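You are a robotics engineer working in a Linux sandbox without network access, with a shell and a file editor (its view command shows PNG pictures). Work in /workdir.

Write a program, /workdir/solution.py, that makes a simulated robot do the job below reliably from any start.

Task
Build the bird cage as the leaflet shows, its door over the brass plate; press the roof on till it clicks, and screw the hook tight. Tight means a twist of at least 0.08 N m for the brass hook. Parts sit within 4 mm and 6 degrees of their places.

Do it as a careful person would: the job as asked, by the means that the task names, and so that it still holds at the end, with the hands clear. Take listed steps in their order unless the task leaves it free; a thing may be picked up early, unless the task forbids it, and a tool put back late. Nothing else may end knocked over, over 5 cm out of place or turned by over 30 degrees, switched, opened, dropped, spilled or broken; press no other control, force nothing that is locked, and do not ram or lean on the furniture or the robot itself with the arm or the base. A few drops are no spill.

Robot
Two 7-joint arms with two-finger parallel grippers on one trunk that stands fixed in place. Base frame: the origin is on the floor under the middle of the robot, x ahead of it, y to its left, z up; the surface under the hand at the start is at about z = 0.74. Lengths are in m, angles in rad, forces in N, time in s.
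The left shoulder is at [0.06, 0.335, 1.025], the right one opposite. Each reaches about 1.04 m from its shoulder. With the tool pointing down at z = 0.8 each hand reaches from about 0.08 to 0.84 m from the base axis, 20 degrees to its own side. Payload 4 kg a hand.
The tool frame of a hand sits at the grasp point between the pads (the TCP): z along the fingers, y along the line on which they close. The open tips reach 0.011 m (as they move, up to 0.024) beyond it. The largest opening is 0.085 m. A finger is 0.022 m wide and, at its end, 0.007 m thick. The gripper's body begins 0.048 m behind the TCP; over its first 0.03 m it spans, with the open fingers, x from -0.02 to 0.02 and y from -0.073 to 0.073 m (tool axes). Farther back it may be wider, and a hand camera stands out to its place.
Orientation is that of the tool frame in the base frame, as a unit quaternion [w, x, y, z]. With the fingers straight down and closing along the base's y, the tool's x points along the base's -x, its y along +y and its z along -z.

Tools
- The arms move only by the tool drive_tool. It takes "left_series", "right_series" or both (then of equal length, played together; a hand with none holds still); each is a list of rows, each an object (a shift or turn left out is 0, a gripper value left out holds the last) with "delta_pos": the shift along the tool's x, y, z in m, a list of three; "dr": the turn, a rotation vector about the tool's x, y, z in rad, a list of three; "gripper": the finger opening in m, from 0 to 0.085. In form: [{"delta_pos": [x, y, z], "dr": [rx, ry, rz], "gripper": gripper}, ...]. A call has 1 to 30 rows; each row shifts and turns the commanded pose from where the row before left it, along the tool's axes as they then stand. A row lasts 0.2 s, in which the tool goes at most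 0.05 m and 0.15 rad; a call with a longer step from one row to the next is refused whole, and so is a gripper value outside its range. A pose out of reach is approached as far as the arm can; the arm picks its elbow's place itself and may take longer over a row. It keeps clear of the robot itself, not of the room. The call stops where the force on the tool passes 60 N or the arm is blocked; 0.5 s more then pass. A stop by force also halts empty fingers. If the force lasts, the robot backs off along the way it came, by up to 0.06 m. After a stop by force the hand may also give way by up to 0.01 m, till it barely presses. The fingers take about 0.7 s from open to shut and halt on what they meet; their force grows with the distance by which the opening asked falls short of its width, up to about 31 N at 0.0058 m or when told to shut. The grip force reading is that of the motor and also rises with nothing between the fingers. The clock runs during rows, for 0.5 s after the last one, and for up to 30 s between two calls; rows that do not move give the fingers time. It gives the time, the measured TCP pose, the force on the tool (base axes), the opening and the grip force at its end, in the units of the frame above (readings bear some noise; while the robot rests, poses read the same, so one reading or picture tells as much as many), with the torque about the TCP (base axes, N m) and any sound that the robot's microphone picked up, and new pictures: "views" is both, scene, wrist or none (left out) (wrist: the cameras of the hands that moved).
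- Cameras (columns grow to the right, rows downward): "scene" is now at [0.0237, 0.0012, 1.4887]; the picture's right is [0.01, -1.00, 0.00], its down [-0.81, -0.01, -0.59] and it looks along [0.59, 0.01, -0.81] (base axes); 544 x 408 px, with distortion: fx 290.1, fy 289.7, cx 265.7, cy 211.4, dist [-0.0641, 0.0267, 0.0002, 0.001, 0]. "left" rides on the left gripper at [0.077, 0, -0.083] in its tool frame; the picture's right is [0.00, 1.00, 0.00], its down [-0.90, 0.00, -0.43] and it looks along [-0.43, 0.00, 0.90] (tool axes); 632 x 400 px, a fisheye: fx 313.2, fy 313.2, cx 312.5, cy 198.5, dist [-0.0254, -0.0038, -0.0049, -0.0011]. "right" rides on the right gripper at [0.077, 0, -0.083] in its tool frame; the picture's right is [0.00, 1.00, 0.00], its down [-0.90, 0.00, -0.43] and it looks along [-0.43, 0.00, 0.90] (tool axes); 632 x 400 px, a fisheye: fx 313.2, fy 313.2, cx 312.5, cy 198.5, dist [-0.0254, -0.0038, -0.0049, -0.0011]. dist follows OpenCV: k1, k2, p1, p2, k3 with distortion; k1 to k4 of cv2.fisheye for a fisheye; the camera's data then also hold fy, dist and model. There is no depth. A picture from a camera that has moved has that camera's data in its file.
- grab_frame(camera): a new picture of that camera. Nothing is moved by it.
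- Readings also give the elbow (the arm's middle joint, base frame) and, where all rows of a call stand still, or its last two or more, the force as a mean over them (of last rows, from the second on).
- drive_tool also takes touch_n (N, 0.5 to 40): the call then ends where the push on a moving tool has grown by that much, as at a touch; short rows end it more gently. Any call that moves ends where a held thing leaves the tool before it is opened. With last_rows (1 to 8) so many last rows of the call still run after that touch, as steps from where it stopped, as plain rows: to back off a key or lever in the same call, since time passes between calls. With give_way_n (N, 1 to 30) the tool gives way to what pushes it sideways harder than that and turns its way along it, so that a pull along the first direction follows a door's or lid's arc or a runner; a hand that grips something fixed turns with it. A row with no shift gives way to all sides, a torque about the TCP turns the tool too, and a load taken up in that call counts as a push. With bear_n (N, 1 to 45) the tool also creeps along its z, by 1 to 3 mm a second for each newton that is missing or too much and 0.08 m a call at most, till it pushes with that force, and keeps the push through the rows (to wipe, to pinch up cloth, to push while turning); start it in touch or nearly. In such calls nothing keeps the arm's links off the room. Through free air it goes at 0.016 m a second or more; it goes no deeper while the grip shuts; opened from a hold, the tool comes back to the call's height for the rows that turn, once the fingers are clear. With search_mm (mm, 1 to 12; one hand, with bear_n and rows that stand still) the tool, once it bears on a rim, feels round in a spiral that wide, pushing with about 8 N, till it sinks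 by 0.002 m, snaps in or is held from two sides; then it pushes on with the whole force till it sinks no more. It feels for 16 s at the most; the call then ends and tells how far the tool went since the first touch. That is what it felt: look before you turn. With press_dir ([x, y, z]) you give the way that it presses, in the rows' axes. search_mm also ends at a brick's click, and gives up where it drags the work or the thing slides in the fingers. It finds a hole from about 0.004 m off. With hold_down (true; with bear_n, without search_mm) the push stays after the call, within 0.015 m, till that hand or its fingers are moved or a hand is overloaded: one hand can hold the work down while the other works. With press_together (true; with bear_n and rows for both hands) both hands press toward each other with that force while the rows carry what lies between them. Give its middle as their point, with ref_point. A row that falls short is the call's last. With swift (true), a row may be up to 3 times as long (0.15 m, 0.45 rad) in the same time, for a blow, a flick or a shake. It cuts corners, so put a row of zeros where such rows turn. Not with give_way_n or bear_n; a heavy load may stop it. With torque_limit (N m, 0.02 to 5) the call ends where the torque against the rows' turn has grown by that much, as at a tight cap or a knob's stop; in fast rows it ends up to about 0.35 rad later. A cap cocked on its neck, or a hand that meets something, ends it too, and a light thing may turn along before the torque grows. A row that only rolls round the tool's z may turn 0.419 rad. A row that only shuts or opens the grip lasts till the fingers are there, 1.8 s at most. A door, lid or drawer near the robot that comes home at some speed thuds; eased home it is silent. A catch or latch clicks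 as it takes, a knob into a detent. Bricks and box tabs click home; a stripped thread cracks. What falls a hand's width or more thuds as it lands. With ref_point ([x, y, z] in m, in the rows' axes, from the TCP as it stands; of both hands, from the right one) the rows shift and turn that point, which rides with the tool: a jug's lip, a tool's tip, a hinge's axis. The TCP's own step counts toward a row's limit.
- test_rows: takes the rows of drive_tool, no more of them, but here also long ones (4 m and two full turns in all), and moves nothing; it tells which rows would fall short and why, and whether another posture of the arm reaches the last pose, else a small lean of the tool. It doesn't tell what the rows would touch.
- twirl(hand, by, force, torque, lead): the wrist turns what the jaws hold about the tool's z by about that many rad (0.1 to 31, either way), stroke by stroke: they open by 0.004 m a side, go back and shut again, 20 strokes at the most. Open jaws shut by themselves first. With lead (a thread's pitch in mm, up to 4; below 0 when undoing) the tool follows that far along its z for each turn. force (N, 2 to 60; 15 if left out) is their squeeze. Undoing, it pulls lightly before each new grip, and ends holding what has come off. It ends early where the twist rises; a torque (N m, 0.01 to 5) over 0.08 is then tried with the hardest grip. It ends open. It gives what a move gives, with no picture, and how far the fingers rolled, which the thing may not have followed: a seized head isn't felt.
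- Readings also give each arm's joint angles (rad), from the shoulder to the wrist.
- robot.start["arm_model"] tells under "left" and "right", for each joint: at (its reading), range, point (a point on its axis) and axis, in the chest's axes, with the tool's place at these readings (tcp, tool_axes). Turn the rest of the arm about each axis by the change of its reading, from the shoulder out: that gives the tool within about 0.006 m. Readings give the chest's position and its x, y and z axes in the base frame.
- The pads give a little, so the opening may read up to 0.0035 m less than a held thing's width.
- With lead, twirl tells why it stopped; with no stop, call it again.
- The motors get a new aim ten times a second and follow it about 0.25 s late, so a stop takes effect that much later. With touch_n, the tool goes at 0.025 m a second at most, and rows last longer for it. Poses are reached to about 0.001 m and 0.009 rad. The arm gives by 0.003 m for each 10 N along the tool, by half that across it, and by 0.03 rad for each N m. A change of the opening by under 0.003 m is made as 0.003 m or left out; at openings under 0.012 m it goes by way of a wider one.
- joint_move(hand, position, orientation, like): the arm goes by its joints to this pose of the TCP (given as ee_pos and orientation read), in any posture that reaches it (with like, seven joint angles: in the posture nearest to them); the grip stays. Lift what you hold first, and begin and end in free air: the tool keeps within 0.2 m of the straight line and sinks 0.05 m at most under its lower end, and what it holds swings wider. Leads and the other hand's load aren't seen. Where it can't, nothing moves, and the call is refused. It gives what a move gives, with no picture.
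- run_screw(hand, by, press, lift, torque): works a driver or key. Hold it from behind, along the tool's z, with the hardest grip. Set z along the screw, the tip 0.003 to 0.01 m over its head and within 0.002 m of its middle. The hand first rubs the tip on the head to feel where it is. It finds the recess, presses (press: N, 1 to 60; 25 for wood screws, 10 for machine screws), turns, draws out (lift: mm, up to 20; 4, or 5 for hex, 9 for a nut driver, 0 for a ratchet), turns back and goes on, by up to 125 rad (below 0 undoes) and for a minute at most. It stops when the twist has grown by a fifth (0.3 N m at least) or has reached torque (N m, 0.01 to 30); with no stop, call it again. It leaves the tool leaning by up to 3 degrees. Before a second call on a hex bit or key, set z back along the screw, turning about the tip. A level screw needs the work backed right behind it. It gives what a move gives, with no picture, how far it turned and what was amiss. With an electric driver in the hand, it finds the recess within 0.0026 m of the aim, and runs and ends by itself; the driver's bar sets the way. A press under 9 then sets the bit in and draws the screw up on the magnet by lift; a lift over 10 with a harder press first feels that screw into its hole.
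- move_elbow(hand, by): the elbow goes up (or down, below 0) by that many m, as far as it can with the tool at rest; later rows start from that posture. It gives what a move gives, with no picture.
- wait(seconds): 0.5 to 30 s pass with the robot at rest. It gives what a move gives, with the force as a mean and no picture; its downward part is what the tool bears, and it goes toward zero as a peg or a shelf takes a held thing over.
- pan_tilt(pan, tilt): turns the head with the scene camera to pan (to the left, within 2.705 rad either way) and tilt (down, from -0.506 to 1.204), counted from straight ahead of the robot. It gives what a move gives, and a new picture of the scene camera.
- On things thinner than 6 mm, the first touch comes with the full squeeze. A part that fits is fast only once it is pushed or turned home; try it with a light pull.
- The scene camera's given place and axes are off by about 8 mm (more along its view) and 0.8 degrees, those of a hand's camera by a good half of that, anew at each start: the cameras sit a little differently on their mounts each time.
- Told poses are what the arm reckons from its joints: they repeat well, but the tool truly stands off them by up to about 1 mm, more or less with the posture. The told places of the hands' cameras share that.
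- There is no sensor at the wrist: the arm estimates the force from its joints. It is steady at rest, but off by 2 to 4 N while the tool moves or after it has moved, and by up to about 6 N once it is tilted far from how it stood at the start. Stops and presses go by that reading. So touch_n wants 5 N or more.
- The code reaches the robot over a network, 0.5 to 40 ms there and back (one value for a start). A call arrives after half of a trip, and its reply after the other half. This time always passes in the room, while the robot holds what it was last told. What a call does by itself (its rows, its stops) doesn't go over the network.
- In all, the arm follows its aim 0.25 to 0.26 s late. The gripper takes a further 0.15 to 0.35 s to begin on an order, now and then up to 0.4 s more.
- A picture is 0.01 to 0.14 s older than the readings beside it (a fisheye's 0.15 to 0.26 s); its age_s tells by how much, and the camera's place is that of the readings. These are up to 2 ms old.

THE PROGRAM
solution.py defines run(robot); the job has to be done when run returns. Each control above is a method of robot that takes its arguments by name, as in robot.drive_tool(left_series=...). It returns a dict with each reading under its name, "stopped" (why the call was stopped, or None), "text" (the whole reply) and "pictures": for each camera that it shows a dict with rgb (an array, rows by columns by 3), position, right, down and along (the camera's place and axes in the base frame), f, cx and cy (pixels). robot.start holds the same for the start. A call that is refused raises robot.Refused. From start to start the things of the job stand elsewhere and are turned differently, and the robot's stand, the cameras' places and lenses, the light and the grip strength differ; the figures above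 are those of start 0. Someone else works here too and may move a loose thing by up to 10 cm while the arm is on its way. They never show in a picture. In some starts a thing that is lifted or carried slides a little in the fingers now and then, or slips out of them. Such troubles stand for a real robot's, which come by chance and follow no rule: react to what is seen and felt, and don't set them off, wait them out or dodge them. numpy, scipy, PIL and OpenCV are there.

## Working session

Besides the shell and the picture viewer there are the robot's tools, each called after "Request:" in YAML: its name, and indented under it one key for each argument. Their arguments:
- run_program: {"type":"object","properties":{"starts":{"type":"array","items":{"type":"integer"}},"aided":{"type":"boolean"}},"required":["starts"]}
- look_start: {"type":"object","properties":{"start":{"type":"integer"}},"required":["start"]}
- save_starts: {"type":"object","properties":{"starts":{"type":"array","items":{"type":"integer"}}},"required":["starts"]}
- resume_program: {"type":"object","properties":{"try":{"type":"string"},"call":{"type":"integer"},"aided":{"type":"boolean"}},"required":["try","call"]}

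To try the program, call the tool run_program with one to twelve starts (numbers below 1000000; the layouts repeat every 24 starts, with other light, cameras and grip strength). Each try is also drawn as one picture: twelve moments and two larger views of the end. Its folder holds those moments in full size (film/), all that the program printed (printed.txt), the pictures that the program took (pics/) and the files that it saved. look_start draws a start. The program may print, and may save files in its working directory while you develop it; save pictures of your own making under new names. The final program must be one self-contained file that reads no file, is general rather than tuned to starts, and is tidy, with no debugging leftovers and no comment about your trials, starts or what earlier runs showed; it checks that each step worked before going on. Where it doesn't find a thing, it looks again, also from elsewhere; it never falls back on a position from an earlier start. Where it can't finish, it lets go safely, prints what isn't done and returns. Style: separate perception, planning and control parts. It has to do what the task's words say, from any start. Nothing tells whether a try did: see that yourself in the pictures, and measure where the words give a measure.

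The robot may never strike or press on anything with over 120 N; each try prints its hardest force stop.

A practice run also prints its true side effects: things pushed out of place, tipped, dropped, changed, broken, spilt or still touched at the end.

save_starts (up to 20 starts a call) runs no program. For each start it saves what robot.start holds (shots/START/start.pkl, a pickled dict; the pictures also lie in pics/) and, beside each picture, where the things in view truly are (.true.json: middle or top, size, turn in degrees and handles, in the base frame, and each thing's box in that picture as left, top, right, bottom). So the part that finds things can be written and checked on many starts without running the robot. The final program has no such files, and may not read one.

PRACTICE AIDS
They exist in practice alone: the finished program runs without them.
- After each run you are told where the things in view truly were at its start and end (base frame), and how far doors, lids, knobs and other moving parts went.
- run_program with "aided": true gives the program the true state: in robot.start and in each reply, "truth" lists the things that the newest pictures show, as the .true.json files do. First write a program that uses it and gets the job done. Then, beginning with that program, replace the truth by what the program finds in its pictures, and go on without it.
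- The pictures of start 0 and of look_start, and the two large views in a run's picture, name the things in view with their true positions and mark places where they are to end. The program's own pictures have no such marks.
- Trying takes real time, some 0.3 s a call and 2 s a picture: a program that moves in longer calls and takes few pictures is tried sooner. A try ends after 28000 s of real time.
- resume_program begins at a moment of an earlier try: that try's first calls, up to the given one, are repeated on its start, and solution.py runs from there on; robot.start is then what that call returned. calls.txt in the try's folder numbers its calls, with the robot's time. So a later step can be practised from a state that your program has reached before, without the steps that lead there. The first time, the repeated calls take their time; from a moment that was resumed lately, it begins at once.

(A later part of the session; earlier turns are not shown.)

```bash
cd /workdir; cat src/40_reach.py src/50_plans.py
```

```text
# ======================================================================================
# Planning: what the arms can reach
# ======================================================================================

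SIGN = {"left": 1, "right": -1}
UPPER_ARM, FOREARM, WRIST = 0.4208, 0.3144, 0.3095
WRIST_LIMITS = np.array([3.054, 2.042, 3.054])
SWIVELS = np.arange(-40, 51, 10) * DEG      # of the elbow about the shoulder-wrist line, from straight up
ROOM = {"left": 0.47, "right": 0.53}        # a wrist farther out comes near to the railing or the wall
TOO_HARD = 30.0
TRAVEL_Z = 1.03

Posture = namedtuple("Posture", "strain joints elbow")


def shoulder(side):
    return np.array([0.06, 0.335 * SIGN[side], 1.025])


def wrist_of(poses):
    return poses[..., :3, 3] - WRIST * poses[..., :3, 2]


def posture(side, poses):
    """The easiest way to hold the arm through a path: its strain, first joints and elbows."""
    poses = np.reshape(poses, (-1, 4, 4))
    line = wrist_of(poses) - shoulder(side)
    span = np.linalg.norm(line, axis=1, keepdims=True)
    if span.max() > UPPER_ARM + FOREARM - 0.003 or span.min() < 0.255:
        return Posture(np.inf, None, None)
    line = line / span
    above = unit(UP - line * line[:, 2:])
    outward = np.cross(above, line) * SIGN[side]
    along = (UPPER_ARM ** 2 - FOREARM ** 2 + span ** 2) / (2 * span)
    swivel = SWIVELS[:, None, None]
    upper = along * line + np.sqrt(UPPER_ARM ** 2 - along ** 2) * (np.cos(swivel) * above + np.sin(swivel) * outward)
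    fore = unit(span * line - upper)
    hinge = unit(np.cross(upper, fore))
    hand = np.stack([np.cross(hinge, fore), hinge, fore], -2) @ (poses[:, :3, :3] * (-1, -1, 1))
    wrists = np.array([np.stack([np.arctan2(flip * hand[..., 1, 2], flip * hand[..., 0, 2]),
                                 flip * np.arccos(np.clip(hand[..., 2, 2], -1, 1)),
                                 np.arctan2(flip * hand[..., 2, 1], -flip * hand[..., 2, 0])], -1)
                       for flip in (1, -1)])
    elbows = shoulder(side) + upper
    margin = (WRIST_LIMITS - abs(np.unwrap(wrists, axis=2))).min((2, 3))
    strain = ((SWIVELS / 0.7) ** 2 + (wrists[..., 0] ** 2).max(2) / 4
              + (np.maximum(0.45 - margin, 0) / 0.12) ** 2 + np.where(margin < 0.08, np.inf, 0)
              + (np.maximum(0.3 - abs(wrists[..., 1]).min(2), 0) / 0.12) ** 2
              + (np.maximum(abs(elbows[..., 1]).max(1) - 0.48, 0) / 0.03) ** 2
              + (max((wrist_of(poses)[:, 1] * SIGN[side]).max() - ROOM[side], 0) / 0.008) ** 2
              + (max(span.max() - 0.70, 0) / 0.012) ** 2 + (max(0.30 - span.min(), 0) / 0.02) ** 2)
    flip, best = np.unravel_index(strain.argmin(), strain.shape)
    joints = np.r_[shoulder_joints(unit(upper[best, 0]), fore[best, 0], line[0]), wrists[flip, best, 0]]
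    joints[::2] *= SIGN[side] * np.array([-1, 1, 1, 1])
    return Posture(strain[flip, best], joints, elbows[best])


def shoulder_joints(upper, fore, heading):
    lean = 1 if upper[:2] @ heading[:2] >= 0 else -1
    first, second = math.atan2(lean * upper[1], lean * upper[0]), lean * math.acos(upper[2])
    x, y, z = fore @ (turn("z", first / DEG) @ turn("y", second / DEG))[:3, :3]
    return first, second, math.atan2(y, x), math.acos(z)


def line_path(start, end, step=0.04, angle=7.0, long_way=False):
    """Poses along a straight way, without its start. The long way turns the other way round."""
    six = untwist(inverse(start) @ end)
    degrees = np.linalg.norm(six[3:]) / DEG
    if long_way:
        six[3:] *= 1 - 360 / degrees
        degrees = 360 - degrees
    count = max(1, math.ceil(np.linalg.norm(six[:3]) / step), math.ceil(degrees / angle))
    shares = np.arange(1, count + 1)[:, None] / count
    steps = np.tile(np.eye(4), (count, 1, 1))
    steps[:, :3, 3], steps[:, :3, :3] = shares * six[:3], Rotation.from_rotvec(shares * six[3:]).as_matrix()
    return list(start @ steps)


def path_through(poses, step=0.04, angle=7.0):
    return [pose for a, b in zip(poses, poses[1:]) for pose in line_path(a, b, step, angle)]


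def drawn_in(side, pose):
    """The pose, moved level toward the shoulder till it is within easy reach."""
    line = wrist_of(pose) - shoulder(side)
    allowed = math.sqrt(max(0.712 ** 2 - line[2] ** 2, 0))
    return shift(*line[:2] * (min(allowed / np.linalg.norm(line[:2]), 1) - 1)) @ pose


def lofted(side, pose):
    """The pose, lifted clear of all that stands on the table."""
    return drawn_in(side, raised(pose, max(TRAVEL_Z - pose[2, 3], 0)))


def viewpoint(target, azimuth, elevation, distance, roll=0):
    """The tool pose whose camera looks at target along a heading, tipped down by elevation."""
    camera = (shift(*target) @ turn("z", azimuth) @ turn("y", 90 + elevation)
              @ turn("z", roll - 90) @ shift(z=-distance))
    return camera @ inverse(MOUNT)


# ======================================================================================
# Planning: grips, transfers, views and the way of the rack
# ======================================================================================

CARRY_Z = TABLE_Z + PIN_TOP + 16 * MM   # a carried part's underside passes this high
UNSEAT = 0.05                           # a part is free of its holder this far up
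BACK_OFF = 0.04                         # the last stretch to a grip runs along the fingers
STAND_BY = 0.15                         # a hand that takes a part over first stands this far from it


class Grips(namedtuple("Grips", "width opening poses turns")):
    """The ways to hold a part.

    width: of the part between the pads; opening: of the fingers on their way to it;
    poses: tool poses in the part's frame, each with its cost; turns: yaws at which the part looks the same.
    """

    @property
    def release(self):
        return min(self.width + 0.008, self.opening)

    @property
    def bite(self):
        """The space that the pads close on."""
        half, tip = self.opening / 2 / MM, fingertip(self.width) / MM
        return Shape([box("hand", (-11, 11), (-half, half), (tip - 37.5, tip))])


Transfer = namedtuple("Transfer", "cost grip start_turn goal_turn long_way joints relay", defaults=[None])
# The other hand's share in a transfer: its grip and first joints, and the part's pose as it changes hands.
Relay = namedtuple("Relay", "grip joints meeting")
# How the left camera looks at a place; the right one's is mirrored. With a sweep, it waits and
# first looks that many degrees further round, and swings over for a second look.
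View = namedtuple("View", "azimuth elevation distance sweep", defaults=[0])


def pinch(x, y, z, width, yaw=0, lean=0, camera=1):
    """A tool pose from above with the middle of its fingertips at (x, y, z).

    It closes across the direction yaw; lean tips the wrist toward that direction,
    and camera tells whether the camera rides on that side (1) or on the other (-1).
    """
    return (shift(x * MM, y * MM, z * MM) @ turn("z", yaw) @ turn("y", lean) @ turn("z", 90 - 90 * camera)
            @ turn("x", 180) @ shift(z=-fingertip(width)))


def dip(lean):
    """How far a leaning fingertip's corner lies under its middle, in mm."""
    return 11 * abs(math.sin(lean * DEG))


def rail_grip(x, lean, camera):
    """A tool pose that holds a grille's top rail flat between the pads."""
    return pinch(x, 0, 142, 0.006, 0, lean, camera) @ shift(z=0.017)


PAN_GRIPS = Grips(0.003, 0.03, [(pinch(x, -68.5, 11, 0.003, 0, 0, camera), (x / 40) ** 2)
                                for x in (-20, 0, 20) for camera in (1, -1)], QUARTERS)
GRILLE_GRIPS = Grips(0.006, 0.03, [(rail_grip(x, lean, camera), (x / 25) ** 2 + (lean / 30) ** 2)
                                   for x in (-30, -15, 0, 15, 30) for lean in range(-50, 51, 5)
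                                   for camera in (1, -1) if camera * lean < 25], (0,))
CUP_GRIPS = Grips(0.037, 0.06, [(pinch(-5 * math.sin(lean * DEG), 0, 13.5 + dip(lean), 0.037, 0, lean, -1),
                                 (lean / 40) ** 2) for lean in (35, 45, 55)], range(0, 360, 10))
PERCH_GRIPS = Grips(0.012, 0.035, [(pinch(x, 0, dip(lean) - depth, 0.012, 0, lean, camera),
                                    (x / 25) ** 2 + (lean / 20) ** 2 + 10 - depth)
                                   for x in (-30, -15, 0, 15, 30) for lean, depth in ((-15, 10), (0, 10), (15, 10), (0, 3.5))
                                   for camera in (1, -1)], (0, 180))
DOOR_GRIPS = Grips(0.014, 0.032, [(pinch(0, -4 - 11 * math.cos(lean * DEG), 55, 0.014, -90, lean, camera),
                                   ((lean - 25) / 15) ** 2 + 6 * (camera < 0))
                                  for lean in range(10, 51, 5) for camera in (1, -1)], (0,))
ROOF_GRIPS = Grips(0.0275, 0.06, [(pinch(0, 0, 38, 0.0275, yaw, lean, camera) @ shift(z=-dip(lean) * MM),
                                  (lean / 10) ** 2)
                                 for yaw in (0, 45) for lean in (0, 10, 20) for camera in (1, -1)], QUARTERS)
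HOOK_GRIPS = Grips(0.026, 0.04, [(pinch(0, 0, 3, 0.026), 0)], (0, 180))


def all_round(z, width, opening, depths, tips, turns=(0,)):
    """Grips that close along a part's x at the height z, coming from directions tipped so far from its top.

    The fingertips pass the part's middle by one of the depths.
    """
    return Grips(width, opening, [(shift(z=z * MM) @ turn("x", tip) @ pinch(0, 0, -depth, width, 90, 0, camera),
                                   max(depths) - depth) for tip in tips for depth in depths for camera in (1, -1)], turns)


def bar_grips(heights):
    """Grips on two bars of a grille, from either face. The fingertips' ends just fit between the bars."""
    return Grips(0.053, 0.0555, [(shift(x * MM, 0, z * MM) @ turn("x", face + tip) @ pinch(0, 0, dip(tip) - depth, 0.053, 90, 0, camera),
                                  (x / 25) ** 2 + (tip / 10) ** 2 + 3.5 - depth)
                                 for x in (-25, 0, 25) for z in heights for face in (-90, 90) for tip in range(-30, 31, 15)
                                 for depth in (2, 3.5) for camera in (1, -1)], (0,))


LYING_HOOK_GRIPS = all_round(6, 0.026, 0.04, (3, 6), (-75, -60, -45, 45, 60, 75), (0, 180))
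# How the other hand takes a part that lies badly, to hand it over.
RELAY_GRIPS = {SIDE_GRILLE: bar_grips((45, 104)), BACK_GRILLE: bar_grips((45, 104)), FRONT_GRILLE: bar_grips((104,)),
               CUP: all_round(20, 0.037, 0.052, (6,), range(90, 181, 15), range(0, 360, 15)),
               DOOR: all_round(36, 0.058, 0.072, (1.3, 4, 7), [*range(-135, -44, 15), *range(45, 136, 15)])}


class Clutter:
    """The things that a hand has to keep clear of."""

    def __init__(self, things):
        self.points = np.vstack([apply(thing.pose, thing.shape.cloud) for thing in things])

    def clearance(self, shape, poses, limit=0.03):
        return min(shape.distance(apply(inverse(pose), self.points), limit) for pose in poses)

    def crowding(self, poses, opening):
        """A cost that grows as a hand at these poses comes near to anything."""
        room = self.clearance(hand_shape(opening), poses, 0.012)
        return ((0.012 - room) / 0.003) ** 2 if room > 1.5 * MM else np.inf


def at_height(pose, z):
    return raised(pose, z - pose[2, 3])


def carry_height(shape, goal):
    return max(CARRY_Z - shape.low[2], goal[2, 3] + 0.022)


def way_out(side, shape, part_pose, grip, height):
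    """Tool poses from a grip up to the carrying height: straight up first, then drawn in if need be."""
    low, rise = part_pose @ grip, max(height + shape.low[2] - shape.bounds(part_pose)[0][2], 0.01)
    return [low, raised(low, min(UNSEAT, rise)), drawn_in(side, raised(low, rise))]


def way_in(goal, grip, height):
    return [at_height(goal, height) @ grip, goal @ grip]


def lay_by(side, over):
    """Where a hand that has taken a part over waits with it, beside its pose over the goal."""
    return shift(y=0.14 * SIGN[side]) @ over


def stop_cost(side, clutter, way, opening):
    """How hard a way to or from a grip is on the arm, and how near to things it takes the hand."""
    low = min(way, key=lambda pose: pose[2, 3])
    strain = posture(side, way + [low @ shift(z=-BACK_OFF)]).strain
    if strain > TOO_HARD:
        return np.inf
    return strain + clutter.crowding([raised(low, z) for z in (0.008, 0.04, 0.08, 0.12)], opening)


class Route:
    """Plans how a part gets to its goal among the other things."""

    def __init__(self, part, goal, grips, things):
        self.shape, self.origin, self.goal, self.grips = part.shape, trued(part.pose), goal, grips
        self.things = [thing for thing in things if thing is not part]
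        self.clutter, self.height = Clutter(self.things), carry_height(part.shape, goal)

    def way_out(self, side, grip):
        return way_out(side, self.shape, self.origin, grip, self.height)

    def start_cost(self, side, grips, grip):
        low, free, high = way = self.way_out(side, grip)
        if hand_shape(grips.width).bounds(low)[0][2] < TABLE_Z + MM:
            return np.inf
        cost = stop_cost(side, self.clutter, way, grips.opening)
        if cost < TOO_HARD:
            hand, approach = hand_shape(grips.opening), [low, low @ shift(z=-BACK_OFF)]
            if min(self.clutter.clearance(hand, approach), hand.room_among(low, self.things)) < 0.5 * MM:
                return np.inf
            if self.clutter.clearance(grips.bite, [low]) < -MM:
                return np.inf
            rise = [pose @ inverse(grip) for pose in line_path(free, high, 0.03)]
            if np.linalg.norm((high - low)[:2, 3]) > MM and self.clutter.clearance(self.shape, rise) < 6 * MM:
                return np.inf
        return cost

    def end_cost(self, side, grip, goal_turn):
        return stop_cost(side, self.clutter, way_in(self.goal @ goal_turn, grip, self.height), self.grips.release)

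    def ends(self, side):
        """Yields each grip with the turns of the goal at which it can be used, and their costs."""
        for grip, cost in self.grips.poses:
            ends = [(cost + self.end_cost(side, grip, turn("z", yaw)), turn("z", yaw)) for yaw in self.grips.turns]
            if min(end[0] for end in ends) < TOO_HARD:
                yield grip, [end for end in ends if end[0] < TOO_HARD]

    def direct(self, side):
        """The easiest way for one hand to take the part to its goal, or None."""
        options, plans = [], []
        for grip, ends in self.ends(side):
            for first in (turn("z", yaw) for yaw in self.grips.turns):
                a = self.start_cost(side, self.grips, first @ grip)
                options += [Transfer(a + b, grip, first, last, False, None) for b, last in ends if a + b < TOO_HARD]
        for option in sorted(options, key=lambda option: option.cost)[:60]:
            low, free, high = self.way_out(side, option.start_turn @ option.grip)
            over, end = way_in(self.goal @ option.goal_turn, option.grip, self.height)
            for long_way in (False, True)[:1 + (gap(high, over)[1] > 60)]:
                way = [lofted(side, low), low, free, high] + line_path(high, over, 0.08, 15, long_way) + [end]
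                strain, joints, _ = posture(side, way)
                if strain < TOO_HARD:
                    plans.append(option._replace(cost=option.cost + strain + len(way) / 20, long_way=long_way, joints=joints))
        return min(plans, key=lambda plan: plan.cost, default=None)

    def relayed(self, giver, taker):
        """The easiest way for one hand to pick the part up and pass it to the other one in the air, or None."""
        if self.shape not in RELAY_GRIPS:
            return None
        holds, plans = RELAY_GRIPS[self.shape], []
        picks = [(cost + self.start_cost(giver, holds, turn("z", yaw) @ grip), turn("z", yaw) @ grip)
                 for grip, cost in holds.poses for yaw in holds.turns
                 if hand_shape(holds.opening).distance(apply(inverse(grip), self.shape.cloud)) > -MM]
        takes = sorted((Transfer(cost, grip, turn("z", yaw), last, False, None) for grip, ends in self.ends(taker)
                        for cost, last in sorted(ends, key=lambda end: end[0])[:2] for yaw in self.grips.turns),
                       key=lambda take: take.cost)
        for pick_cost, pick in sorted(picks, key=lambda pick: pick[0])[:6]:
            if pick_cost > TOO_HARD:
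                break
            giving = [Thing("hand", hand_shape(holds.opening), pick @ shift(z=-back)) for back in (0, 0.03)]
            fitting = (take for take in takes if self._clear_of(giving, take.start_turn @ take.grip))
            meetings = self._meetings(giver, pick)
            for take, (cost, relay) in itertools.product(itertools.islice(fitting, 8), meetings):
                meet = relay.meeting @ take.start_turn @ take.grip
                over, end = way_in(self.goal @ take.goal_turn, take.grip, self.height)
                way = [meet @ shift(z=-STAND_BY), meet] + line_path(meet, lay_by(taker, over), 0.08, 15) + [over, end]
                strain, joints, _ = posture(taker, way)
                if strain < TOO_HARD:
                    plans.append(take._replace(cost=take.cost + pick_cost + cost + strain + len(way) / 20,
                                               joints=joints, relay=relay))
        return min(plans, key=lambda plan: plan.cost, default=None)

    def _clear_of(self, hands, grip):
        hand = hand_shape(self.grips.opening)
        return all(hand.room_among(grip @ shift(z=-back), hands) > 1.5 * MM for back in (0, 0.02, 0.05))

    def _meetings(self, side, grip):
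        """The easiest ways in which a hand can hold the part out to the other one, with their costs."""
        low, free, high = self.way_out(side, grip)
        meetings = []
        for heading, pitch, roll in itertools.product((-120, -90, -60, -30), (0, 25, 50, 75), range(0, 360, 30)):
            tool = shift(0.45, 0, 1.12) @ turn("z", SIGN[side] * heading) @ turn("y", 90 + pitch) @ turn("z", roll)
            way = [lofted(side, low), low, free, high] + line_path(high, tool, 0.08, 15) + [tool @ shift(z=-0.08)]
            strain, joints, _ = posture(side, way)
            meetings.append((strain + len(way) / 20 + ((heading + 90) / 40) ** 2, Relay(grip, joints, tool @ inverse(grip))))
        return [meeting for meeting in meetings if meeting[0] < 15]


def grille_seat(frame, facing):
    """Where a grille stands whose y axis points into the cage, facing that many degrees from its back."""
    return frame @ turn("z", facing - 90) @ shift(0, -GROOVE, SILL)


def drag_stops(start, heading, distance, yaw):
    """The rack's poses as it is turned on the spot, drawn straight and turned again.

    Its handle is the front grille, which would slide in its slot if pushed sideways.
    """
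    turned = upright(*start[:3, 3], heading)
    drawn = turned @ shift(y=-distance)
    return [start, turned, drawn, upright(*drawn[:3, 3], yaw)]


def plan_handle_grip(side, stops, handle):
    """The best grip on the handle for taking the rack through its stops, and the joints to begin with."""
    places = [pose @ handle for a, b in zip(stops, stops[1:]) for pose in [a] + line_path(a, b, 0.03, 10)]
    options = []
    for lean, camera in itertools.product((-20, 0, 20), (1, -1)):
        grip = rail_grip(0, lean, camera)
        way = [place @ grip for place in places]
        strain, joints, _ = posture(side, [lofted(side, way[0])] + way + [lofted(side, way[-1])])
        options.append((strain + (lean / 20) ** 2, grip, joints))
    cost, grip, joints = min(options, key=lambda option: option[0])
    return (grip, joints) if cost < TOO_HARD else None


def plan_drag(side, rack, front, things, price):
    """The rack's stops on a free way to the place that price likes best, or None.

    things are those that do not ride on the rack; price gives a cost for each of many rack poses.
    """
    yaws = yaw_of(rack.pose) + np.arange(-60, 61, 5)
    distances = np.arange(-18, 19) * 0.01
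    drawn = np.array([[drag_stops(rack.pose, yaw, distance, yaw)[2] for distance in distances] for yaw in yaws])
    ends = np.tile(np.array([turn("z", yaw) for yaw in yaws]), (len(yaws), len(distances), 1, 1, 1))
    ends[..., 3] = drawn[:, :, None, :, 3]
    points = np.unique(np.round(Clutter(things).points[:, :2] / 0.008), axis=0) * 0.008
    points = points[np.linalg.norm(points - rack.pose[:2, 3], axis=1) < 0.35]
    room = np.array([abs((points - row[..., None, :2, 3]) @ row[..., :2, :2] - (0, 0.005)).max(-1).min(-1, initial=1)
                     for row in ends])
    mid_yaw, mid_distance = len(yaws) // 2, len(distances) // 2
    free = room >= min(0.117, room[mid_yaw, mid_distance, mid_yaw] - MM)
    free &= (abs(ends[..., 1, 3]) < 0.42) & (ends[..., 0, 3] > 0.56) & (ends[..., 0, 3] < 0.83)
    i, j, k = np.indices(free.shape)
    costs = price(ends) + (abs(i - mid_yaw) + abs(j - mid_distance) + abs(k - i)) / 2

    def between(a, b):
        return slice(min(a, b), max(a, b) + 1)

    tried = 0
    for i, j, k in sorted(np.argwhere(free & (costs < 2 * TOO_HARD)).tolist(), key=lambda index: costs[tuple(index)]):
        if (free[mid_yaw, mid_distance, between(mid_yaw, i)].all() and free[i, between(mid_distance, j), i].all()
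                and free[i, j, between(i, k)].all()):
            stops = drag_stops(rack.pose, yaws[i], distances[j], yaws[k])
            if plan_handle_grip(side, stops, inverse(rack.pose) @ levelled(front.pose)):
                return stops
            tried += 1
            if tried == 200:
                break
    return None


def reach_price(side, rack, seats, things):
    """Prices rack poses by how hard they make it to take grilles to their seats."""
    clutter = Clutter(things)

    def price(ends):
        total = 0
        for part, seat in seats.items():
            height = carry_height(part.shape, seat)
            lift = UNSEAT if part.shape is BACK_GRILLE else height - part.pose[2, 3]
            easiest = np.full(ends.shape[:-2], np.inf)
            for grip, cost in GRILLE_GRIPS.poses:
                cost += stop_cost(side, clutter, way_in(seat, grip, height), GRILLE_GRIPS.opening)
                if cost < TOO_HARD:
                    wrists = ends @ np.r_[wrist_of(inverse(rack.pose) @ raised(part.pose, lift) @ grip), 1]
                    span = np.linalg.norm(wrists[..., :3] - shoulder(side), axis=-1)
                    easiest = np.minimum(easiest, cost + (np.maximum(span - 0.69, 0) / 0.008) ** 2)
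            total = total + np.where(easiest < 18, easiest, np.inf)
        return total
    return price


def home_price(home):
    """Prices rack poses by how far they are from home."""
    def price(ends):
        distance = np.linalg.norm(ends[..., :2, 3] - home[:2, 3], axis=-1)
        degrees = np.arccos(np.clip(ends[..., :2, 0] @ home[:2, 0], -1, 1)) / DEG
        return (distance / 0.006) ** 2 + (degrees / 4) ** 2
    return price


def body(side, pose, elbow):
    """Balls that cover an arm: their middles and radii."""
    joints = [shoulder(side), elbow, wrist_of(pose), apply(pose, (0, 0, -0.06))]
    middles = np.vstack([np.linspace(a, b, 8) for a, b in zip(joints, joints[1:])]
                        + [apply(pose, [(0.075, 0, -0.12), (0, 0.035, -0.01), (0, -0.035, -0.01)])])
    return middles, np.r_[np.full(24, 0.058), 0.05, 0.035, 0.035]


def room_between(a, b):
    return (np.linalg.norm(a[0][:, None] - b[0], axis=2) - a[1][:, None] - b[1]).min()


def plan_views(side, target, wish, things, bodies):
    """Where a hand's camera sees target as nearly as it can from the wished view.

    bodies are those of the other arm, from where it stands now to where it will hover: the hand
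    gets there clear of the first, waits clear of them all and sweeps clear of the last.
    Yields the way there, the arc of the sweep and the joints to begin with, the best first.
    """
    clutter, options = Clutter(things), []
    for across, up, back, roll, share in itertools.product(range(-45, 46, 15), (-15, 0, 15), (0, 0.04, 0.08),
                                                           range(0, 360, 45), (1, 0.6, 0) if wish.sweep else (1,)):
        sweep = wish.sweep * share
        azimuths = SIGN[side] * (wish.azimuth + across + np.linspace(sweep, 0, math.ceil(abs(sweep) / 15) + 1))
        arc = [viewpoint(target, azimuth, wish.elevation + up, wish.distance + back, roll) for azimuth in azimuths]
        standoff = shift(*unit((arc[0] @ MOUNT)[:3, 3] - target) * 0.06) @ arc[0]
        way = [lofted(side, standoff), standoff]
        strain, joints, elbows = posture(side, way + arc)
        cost = strain + (across / 12) ** 2 + (up / 15) ** 2 + back / 0.03 + (roll % 180 > 0) + 12 * (1 - share) ** 2
        if cost < TOO_HARD:
            options.append((cost, way, arc, joints, elbows))
    for _, way, arc, joints, elbows in sorted(options, key=lambda option: option[0]):
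        own = [body(side, pose, elbow) for pose, elbow in zip(way + arc, elbows)]
        coming, looking = own[:len(way)], own[len(way):]
        pairs = itertools.chain(*map(itertools.product, (coming, looking[:1], looking), (bodies[:1], bodies, bodies[-1:])))
        rooms = [room_between(*pair) for pair in pairs]
        if min(rooms) > 0.025 and min(middles[:, 2].min() for middles, _ in own) > 0.8:
            if clutter.clearance(hand_shape(0.085), way + arc) > 0.025:
                yield way, arc, joints
```

```bash
cd /workdir; cat src/60_arm.py src/70_crew.py
```

```text
# ======================================================================================
# Control: the arms
# ======================================================================================

class Trouble(Exception):
    """Something did not go as planned."""


class Setback(Trouble):
    """A trouble that another try would not mend."""


class Rig:
    """The robot, its newest readings and a count of the clicks heard."""

    def __init__(self, robot):
        self.robot = robot
        self.readings = dict(robot.start)
        self.clicks = 0

    def call(self, control, tries=1, **arguments):
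        """More than one try helps where the robot has to search for a way."""
        try:
            reply = getattr(self.robot, control)(**arguments)
        except self.robot.Refused as refusal:
            if tries > 1:
                return self.call(control, tries - 1, **arguments)
            raise Trouble(f"the robot refused {control}: {refusal}") from refusal
        self.readings.update(reply)
        self.clicks += bool(re.search(r"heard:.*(snap|click)", reply["text"]))
        return reply


class Arm:
    """One arm and its load, whose pose it keeps up to date."""
    WIDE = 0.085

    def __init__(self, rig, side):
        self.rig, self.side = rig, side
        self.camera = Camera(side)
        self.aim = self.pose        # the pose last commanded
        self.lag = np.eye(4)        # from the pose reached to the pose commanded, on average
        self.way_back = None        # the pose through which it leaves a tight spot
        self.load = None
        self.hold = None            # the load's pose in the tool frame
        self.load_width = None

    def reading(self, name):
        return np.array(self.rig.readings[f"{self.side}_{name}"])

    @property
    def pose(self):
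        pose = shift(*self.reading("ee_pos"))
        pose[:3, :3] = Rotation.from_quat(np.roll(self.reading("orientation"), -1)).as_matrix()
        return pose

    @property
    def opening(self):
        return float(self.reading("gripper_width"))

    @property
    def push(self):
        """The force with which the tool bears down."""
        return self.reading("contact_force")[2]

    @property
    def hand(self):
        return Thing("hand", hand_shape(round(self.opening, 3)), self.pose)

    @property
    def body(self):
        return body(self.side, self.pose, self.reading("elbow"))

    def carry(self, load):
        """Notes that the fingers hold this thing, as it is now thought to stand."""
        self.load, self.hold, self.load_width = load, inverse(self.pose) @ load.pose, self.opening

    def command(self, control, **arguments):
        reply = self.rig.call(control, **arguments)
        if "out of reach" in reply["text"]:
            reply["stopped"] = reply["stopped"] or "out of reach"
        if reply["stopped"]:
            self.aim = self.pose
        if self.load:
            self.load.pose = self.pose @ self.hold
            if "left the tool" in reply["text"] or self.opening < self.load_width / 2:
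                lost, self.load = self.load, None
                raise Trouble(f"the {lost.name} slipped out of the fingers")
        return reply

    def play(self, rows, **options):
        return self.command("drive_tool", **{f"{self.side}_series": rows}, **options)["stopped"]

    def follow(self, path, opening=None, **options):
        """Drives through the poses, one to a row. Returns why it stopped, or None."""
        for first in range(0, len(path), 30):
            rows = []
            for pose in path[first:first + 30]:
                step = untwist(inverse(self.aim) @ pose)
                step = np.r_[step[:3].round(4), step[3:].round(3)]      # as finely as the robot takes them
                self.aim = self.aim @ twist(step)
                rows.append({"delta_pos": step[:3].tolist(), "dr": step[3:].tolist()})
            if opening is not None:
                rows[0]["gripper"] = float(opening)
            stopped = self.play(rows, **options)
            if stopped:
                return stopped
        return None

    def move(self, goal, step=0.04, angle=7.0, **options):
        return self.follow(line_path(self.aim, goal, step, angle), **options)

    def bring(self, place, step, angle=7.0, long_way=False, **options):
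        """Moves the load to this place. Returns why it stopped, or None.

        Each move misses its aim a little by chance, so only the average miss is made up for.
        The arm ignores changes of under a millimetre, so the way ends in a short stroke from above.
        """
        self.lag = blend(self.lag, inverse(self.pose) @ self.aim, 0.2)
        goal = place @ inverse(self.hold) @ self.lag
        way = line_path(self.aim, raised(goal, 3 * MM), step, angle, long_way)
        return self.follow(way + line_path(way[-1], goal, 0.0016), **options)

    def sink(self, z, step, force):
        """Lowers the load to this height. Returns whether it touched something first."""
        top = self.aim
        touched = bool(self.move(raised(top, z - self.load.pose[2, 3]), step, touch_n=force))
        if touched:
            self.aim = at_height(top, self.pose[2, 3])
        return touched

    def feel(self, force, width):
        """Bears down and feels round for the load to sink in, then eases off."""
        down = (-UP @ self.aim[:3, :3]).tolist()
        self.play([{}] * 5, bear_n=force, search_mm=width, press_dir=down)
        self.play([{}] * 4, bear_n=1, press_dir=down)
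        self.aim = self.pose

    def travel(self, goal, joints=None):
        """Goes by the joints, so that it arrives in a chosen posture."""
        joints = posture(self.side, goal).joints if joints is None else joints
        if joints is None:
            raise Trouble(f"the {self.side} arm cannot reach its next pose")
        quaternion = np.roll(Rotation.from_matrix(goal[:3, :3]).as_quat(), 1)
        stopped = self.command("joint_move", tries=3, hand=self.side, position=goal[:3, 3].tolist(),
                               orientation=quaternion.tolist(), like=joints.tolist())["stopped"]
        self.aim, self.lag = self.pose if stopped else goal, np.eye(4)
        if gap(self.pose, goal)[0] > 10 * MM:
            raise Trouble(f"the {self.side} arm was stopped on its way: {stopped}")

    def grip(self, opening):
        self.load = None
        self.play([{"gripper": float(opening)}])
        return self.opening

    def twirl(self, by, torque, lead):
        """Screws on what is between the jaws. Returns how far it turned, and whether the torque was reached."""
        reply = self.command("twirl", hand=self.side, by=by, force=15, torque=torque, lead=lead)
        self.aim = self.pose
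        return abs(float(reply["fingers rolled"])), "rose to the torque" in (reply["stopped"] or "")

    def look(self):
        self.command("wait", seconds=0.5)
        reply = self.rig.call("grab_frame", camera=self.side)
        return Picture(reply["pictures"][self.side], self.camera, self.opening)

    def look_along(self, arc):
        """Takes a picture at each end of an arc of poses, and comes back to its first one."""
        pictures = [self.look() for _ in arc[:1]]
        if len(arc) > 1:
            self.follow(path_through(arc))
            pictures.append(self.look())
            self.follow(path_through(arc[::-1]))
        return pictures


# ======================================================================================
# Control: both arms at the table
# ======================================================================================

# Rounds of places (x, y on the hand's own side, camera's elevation and distance) from which the table is searched.
OVERVIEWS = [[(0.52, 0.28, 85, 0.40), (0.70, 0.25, 78, 0.44)],
             [(0.52, 0.13, 85, 0.42), (0.58, 0.38, 88, 0.42)],
             [(0.46, 0.22, 90, 0.38), (0.64, 0.16, 75, 0.42)]]
# Azimuth, elevation and roll of the views of the frame on which the left camera is calibrated.
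FRAME_VIEWS = [(-10, 55, 180), (-75, 55, 135), (-35, 65, 0)]
# How a hand looks at the place where something fell.
SEARCH_VIEWS = [View(0, 85, 0.33), View(-60, 55, 0.3), View(0, 45, 0.3), View(60, 55, 0.3)]


class Crew:
    """The two arms and what they have seen."""

    def __init__(self, robot):
        self.rig = Rig(robot)
        self.arms = {side: Arm(self.rig, side) for side in SIGN}
        self.scene = Scene()

    def other(self, arm):
        return self.arms["left" if arm.side == "right" else "right"]

    def arm_for(self, thing):
        return self.arms["left" if thing.pose[1, 3] > self.scene.frame.pose[1, 3] else "right"]

    def clear_hands(self):
        """Lifts both hands and brings in one that stands over or beyond the railing."""
        for arm in self.arms.values():
            if abs(arm.aim[1, 3]) > 0.45:
                arm.move(at_height(shift(x=0.25 - arm.aim[0, 3]) @ arm.aim, 1.2))
                if arm.aim[2, 3] < 1.17 or arm.move(shift(y=0.36 * SIGN[arm.side] - arm.aim[1, 3]) @ arm.aim):
                    raise Trouble(f"the {arm.side} hand cannot pass over the railing")
            elif arm.aim[2, 3] < 1.08:
                arm.move(at_height(arm.aim, 1.08))

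    def rise(self, arm):
        """Takes an empty hand out of a tight spot and above all that stands on the table."""
        if arm.way_back is not None:
            arm.move(arm.way_back, 0.015)
            arm.way_back = None
        top = max(thing.shape.bounds(thing.pose)[1][2] for thing in self.scene.scenery())
        height = np.clip(top + 0.09, TRAVEL_Z, TRAVEL_Z + 0.09)
        if arm.aim[2, 3] < TRAVEL_Z - 5 * MM:
            arm.move(lofted(arm.side, arm.aim))
        if arm.aim[2, 3] < height - 0.02:
            arm.move(drawn_in(arm.side, at_height(arm.aim, height)))

    def park(self, *arms):
        for arm in arms or sorted(self.arms.values(), key=lambda arm: arm.way_back is None):
            rest = shift(0.33, 0.38 * SIGN[arm.side], 1.14) @ turn("x", 180)
            if gap(arm.aim, rest)[0] > 0.01:
                self.rise(arm)
                arm.travel(rest)

    def take_view(self, arm, target, wish, loads=(), bodies=()):
        """Brings a hand's camera to look at target, clear of the loads and bodies that the other arm will have.

        Returns the arc that it can look from; it may be empty.
        """
        self.rise(arm)
        views = plan_views(arm.side, target, wish, [*self.scene.things, *loads], [self.other(arm).body, *bodies])
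        for way, arc, joints in itertools.islice(views, 8):
            try:
                arm.travel(way[0], joints)
            except Trouble:
                continue
            arm.way_back = way[1]
            arm.follow(path_through(way + arc[:1]), opening=Arm.WIDE)
            return arc
        return []

    def tour(self, views):
        """Takes pictures with each hand in turn; views gives the poses for a side's sign."""
        pictures = []
        self.park()
        for arm in self.arms.values():
            arm.grip(Arm.WIDE)
            for view in views(SIGN[arm.side]):
                arm.travel(lofted(arm.side, view))
                pictures.append(arm.look())
            self.park(arm)
        return pictures

    def overviews(self):
        """Yields pictures of the table, each time with more of them."""
        pictures = []
        for spots in OVERVIEWS:
            pictures += self.tour(lambda sign: [viewpoint((x, sign * y, TABLE_Z + 0.02), 0, elevation, distance)
                                                for x, y, elevation, distance in spots])
            yield pictures

    def survey(self):
        """Finds the frame, calibrates the hand cameras on it and finds all else."""
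        scene = self.scene
        for pictures in self.overviews():
            scene.calibrate_on_pads(pictures)
            if not scene.find(scene.frame, pictures):
                continue
            middle = scene.frame.pose[:3, 3] + (0, 0, 0.08)
            views = self.tour(lambda sign: [viewpoint(middle, sign * azimuth, elevation, 0.36, sign * roll)
                                            for azimuth, elevation, roll in FRAME_VIEWS])
            scene.face_plate(pictures + views)
            if not scene.calibrate_on_frame(views):
                raise Trouble("the cameras could not be calibrated on the frame")
            if scene.take_stock(pictures):
                self.look_around()
            return
        raise Trouble("the cage frame is not found")

    def look_around(self):
        """Finds everything anew, looking from more places till all is seen."""
        for pictures in self.overviews():
            missing = self.scene.take_stock(pictures)
            if not missing:
                return
        raise Trouble("not found: " + ", ".join(thing.name for thing in missing))

    def find_again(self, thing):
        """Finds everything anew after some trouble with a thing, which may have been moved or have fallen."""
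        scene = self.scene
        for attempt, pictures in enumerate(self.overviews()):
            if thing in scene.fallen:
                scene.lose(thing)
            missing = scene.take_stock(pictures)
            if scene.frame in missing:
                continue
            if thing not in missing:
                return
            if attempt and thing not in scene.holders:
                scene.lose(thing)
            if thing in scene.fallen and self.find_fallen(thing, pictures):
                return
        raise Setback(f"the {thing.name} is not found")

    def find_fallen(self, part, overviews):
        """Looks closely at where a part fell, and then at where it seems to lie. Returns whether it was found."""
        spot = np.r_[self.scene.fallen[part][:2, 3], TABLE_Z + 0.04]
        for _ in range(2):
            sure = self.scene.find_fallen(part, overviews + self.look_about(spot))
            looked_at, spot = spot, apply(part.pose, part.shape.middle)
            if np.linalg.norm(spot - looked_at) < 0.12:
                break
        return sure

    def look_about(self, spot):
        """Pictures of a spot from all sides that the hands can reach."""
        pictures = []
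        self.park()
        for arm in self.arms.values():
            for wish in SEARCH_VIEWS:
                if spot[1] * SIGN[arm.side] > -0.27 and self.take_view(arm, spot, wish):
                    pictures.append(arm.look())
            self.park(arm)
        return pictures

    def locate(self, arm, thing, play):
        if not self.scene.relocate(thing, [arm.look()], play):
            raise Trouble(f"the {thing.name} is not where it was")

    def grasp(self, arm, part, grips, grip, joints):
        """Closes the fingers on a part, looking at it twice on the way."""
        def tool():
            return trued(part.pose) @ grip

        self.park(self.other(arm))
        self.rise(arm)
        arm.travel(lofted(arm.side, tool()), joints)
        arm.grip(grips.opening)
        self.locate(arm, part, ROUGH)
        arm.move(raised(tool() @ shift(z=-BACK_OFF), 0.01))
        self.locate(arm, part, FINE)
        part.pose = trued(part.pose)
        self.close_on(arm, part, grips, grip)

    @staticmethod
    def close_on(arm, part, grips, grip):
        tool = part.pose @ grip
        arm.way_back = tool @ shift(z=-BACK_OFF)
        if arm.move(arm.way_back) or (arm.move(tool, 0.005, touch_n=9) and gap(arm.pose, tool)[0] > 3 * MM):
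            raise Trouble(f"the hand met something on its way to the {part.name}")
        if abs(arm.grip(0) - grips.width) > min(2.5 * MM, grips.width / 2):
            arm.grip(grips.opening)
            raise Trouble(f"the fingers did not close on the {part.name}")
        arm.way_back = None

    @staticmethod
    def let_go(arm, opening, back=BACK_OFF):
        arm.grip(opening)
        arm.move(arm.aim @ shift(z=-back), 0.01)
```

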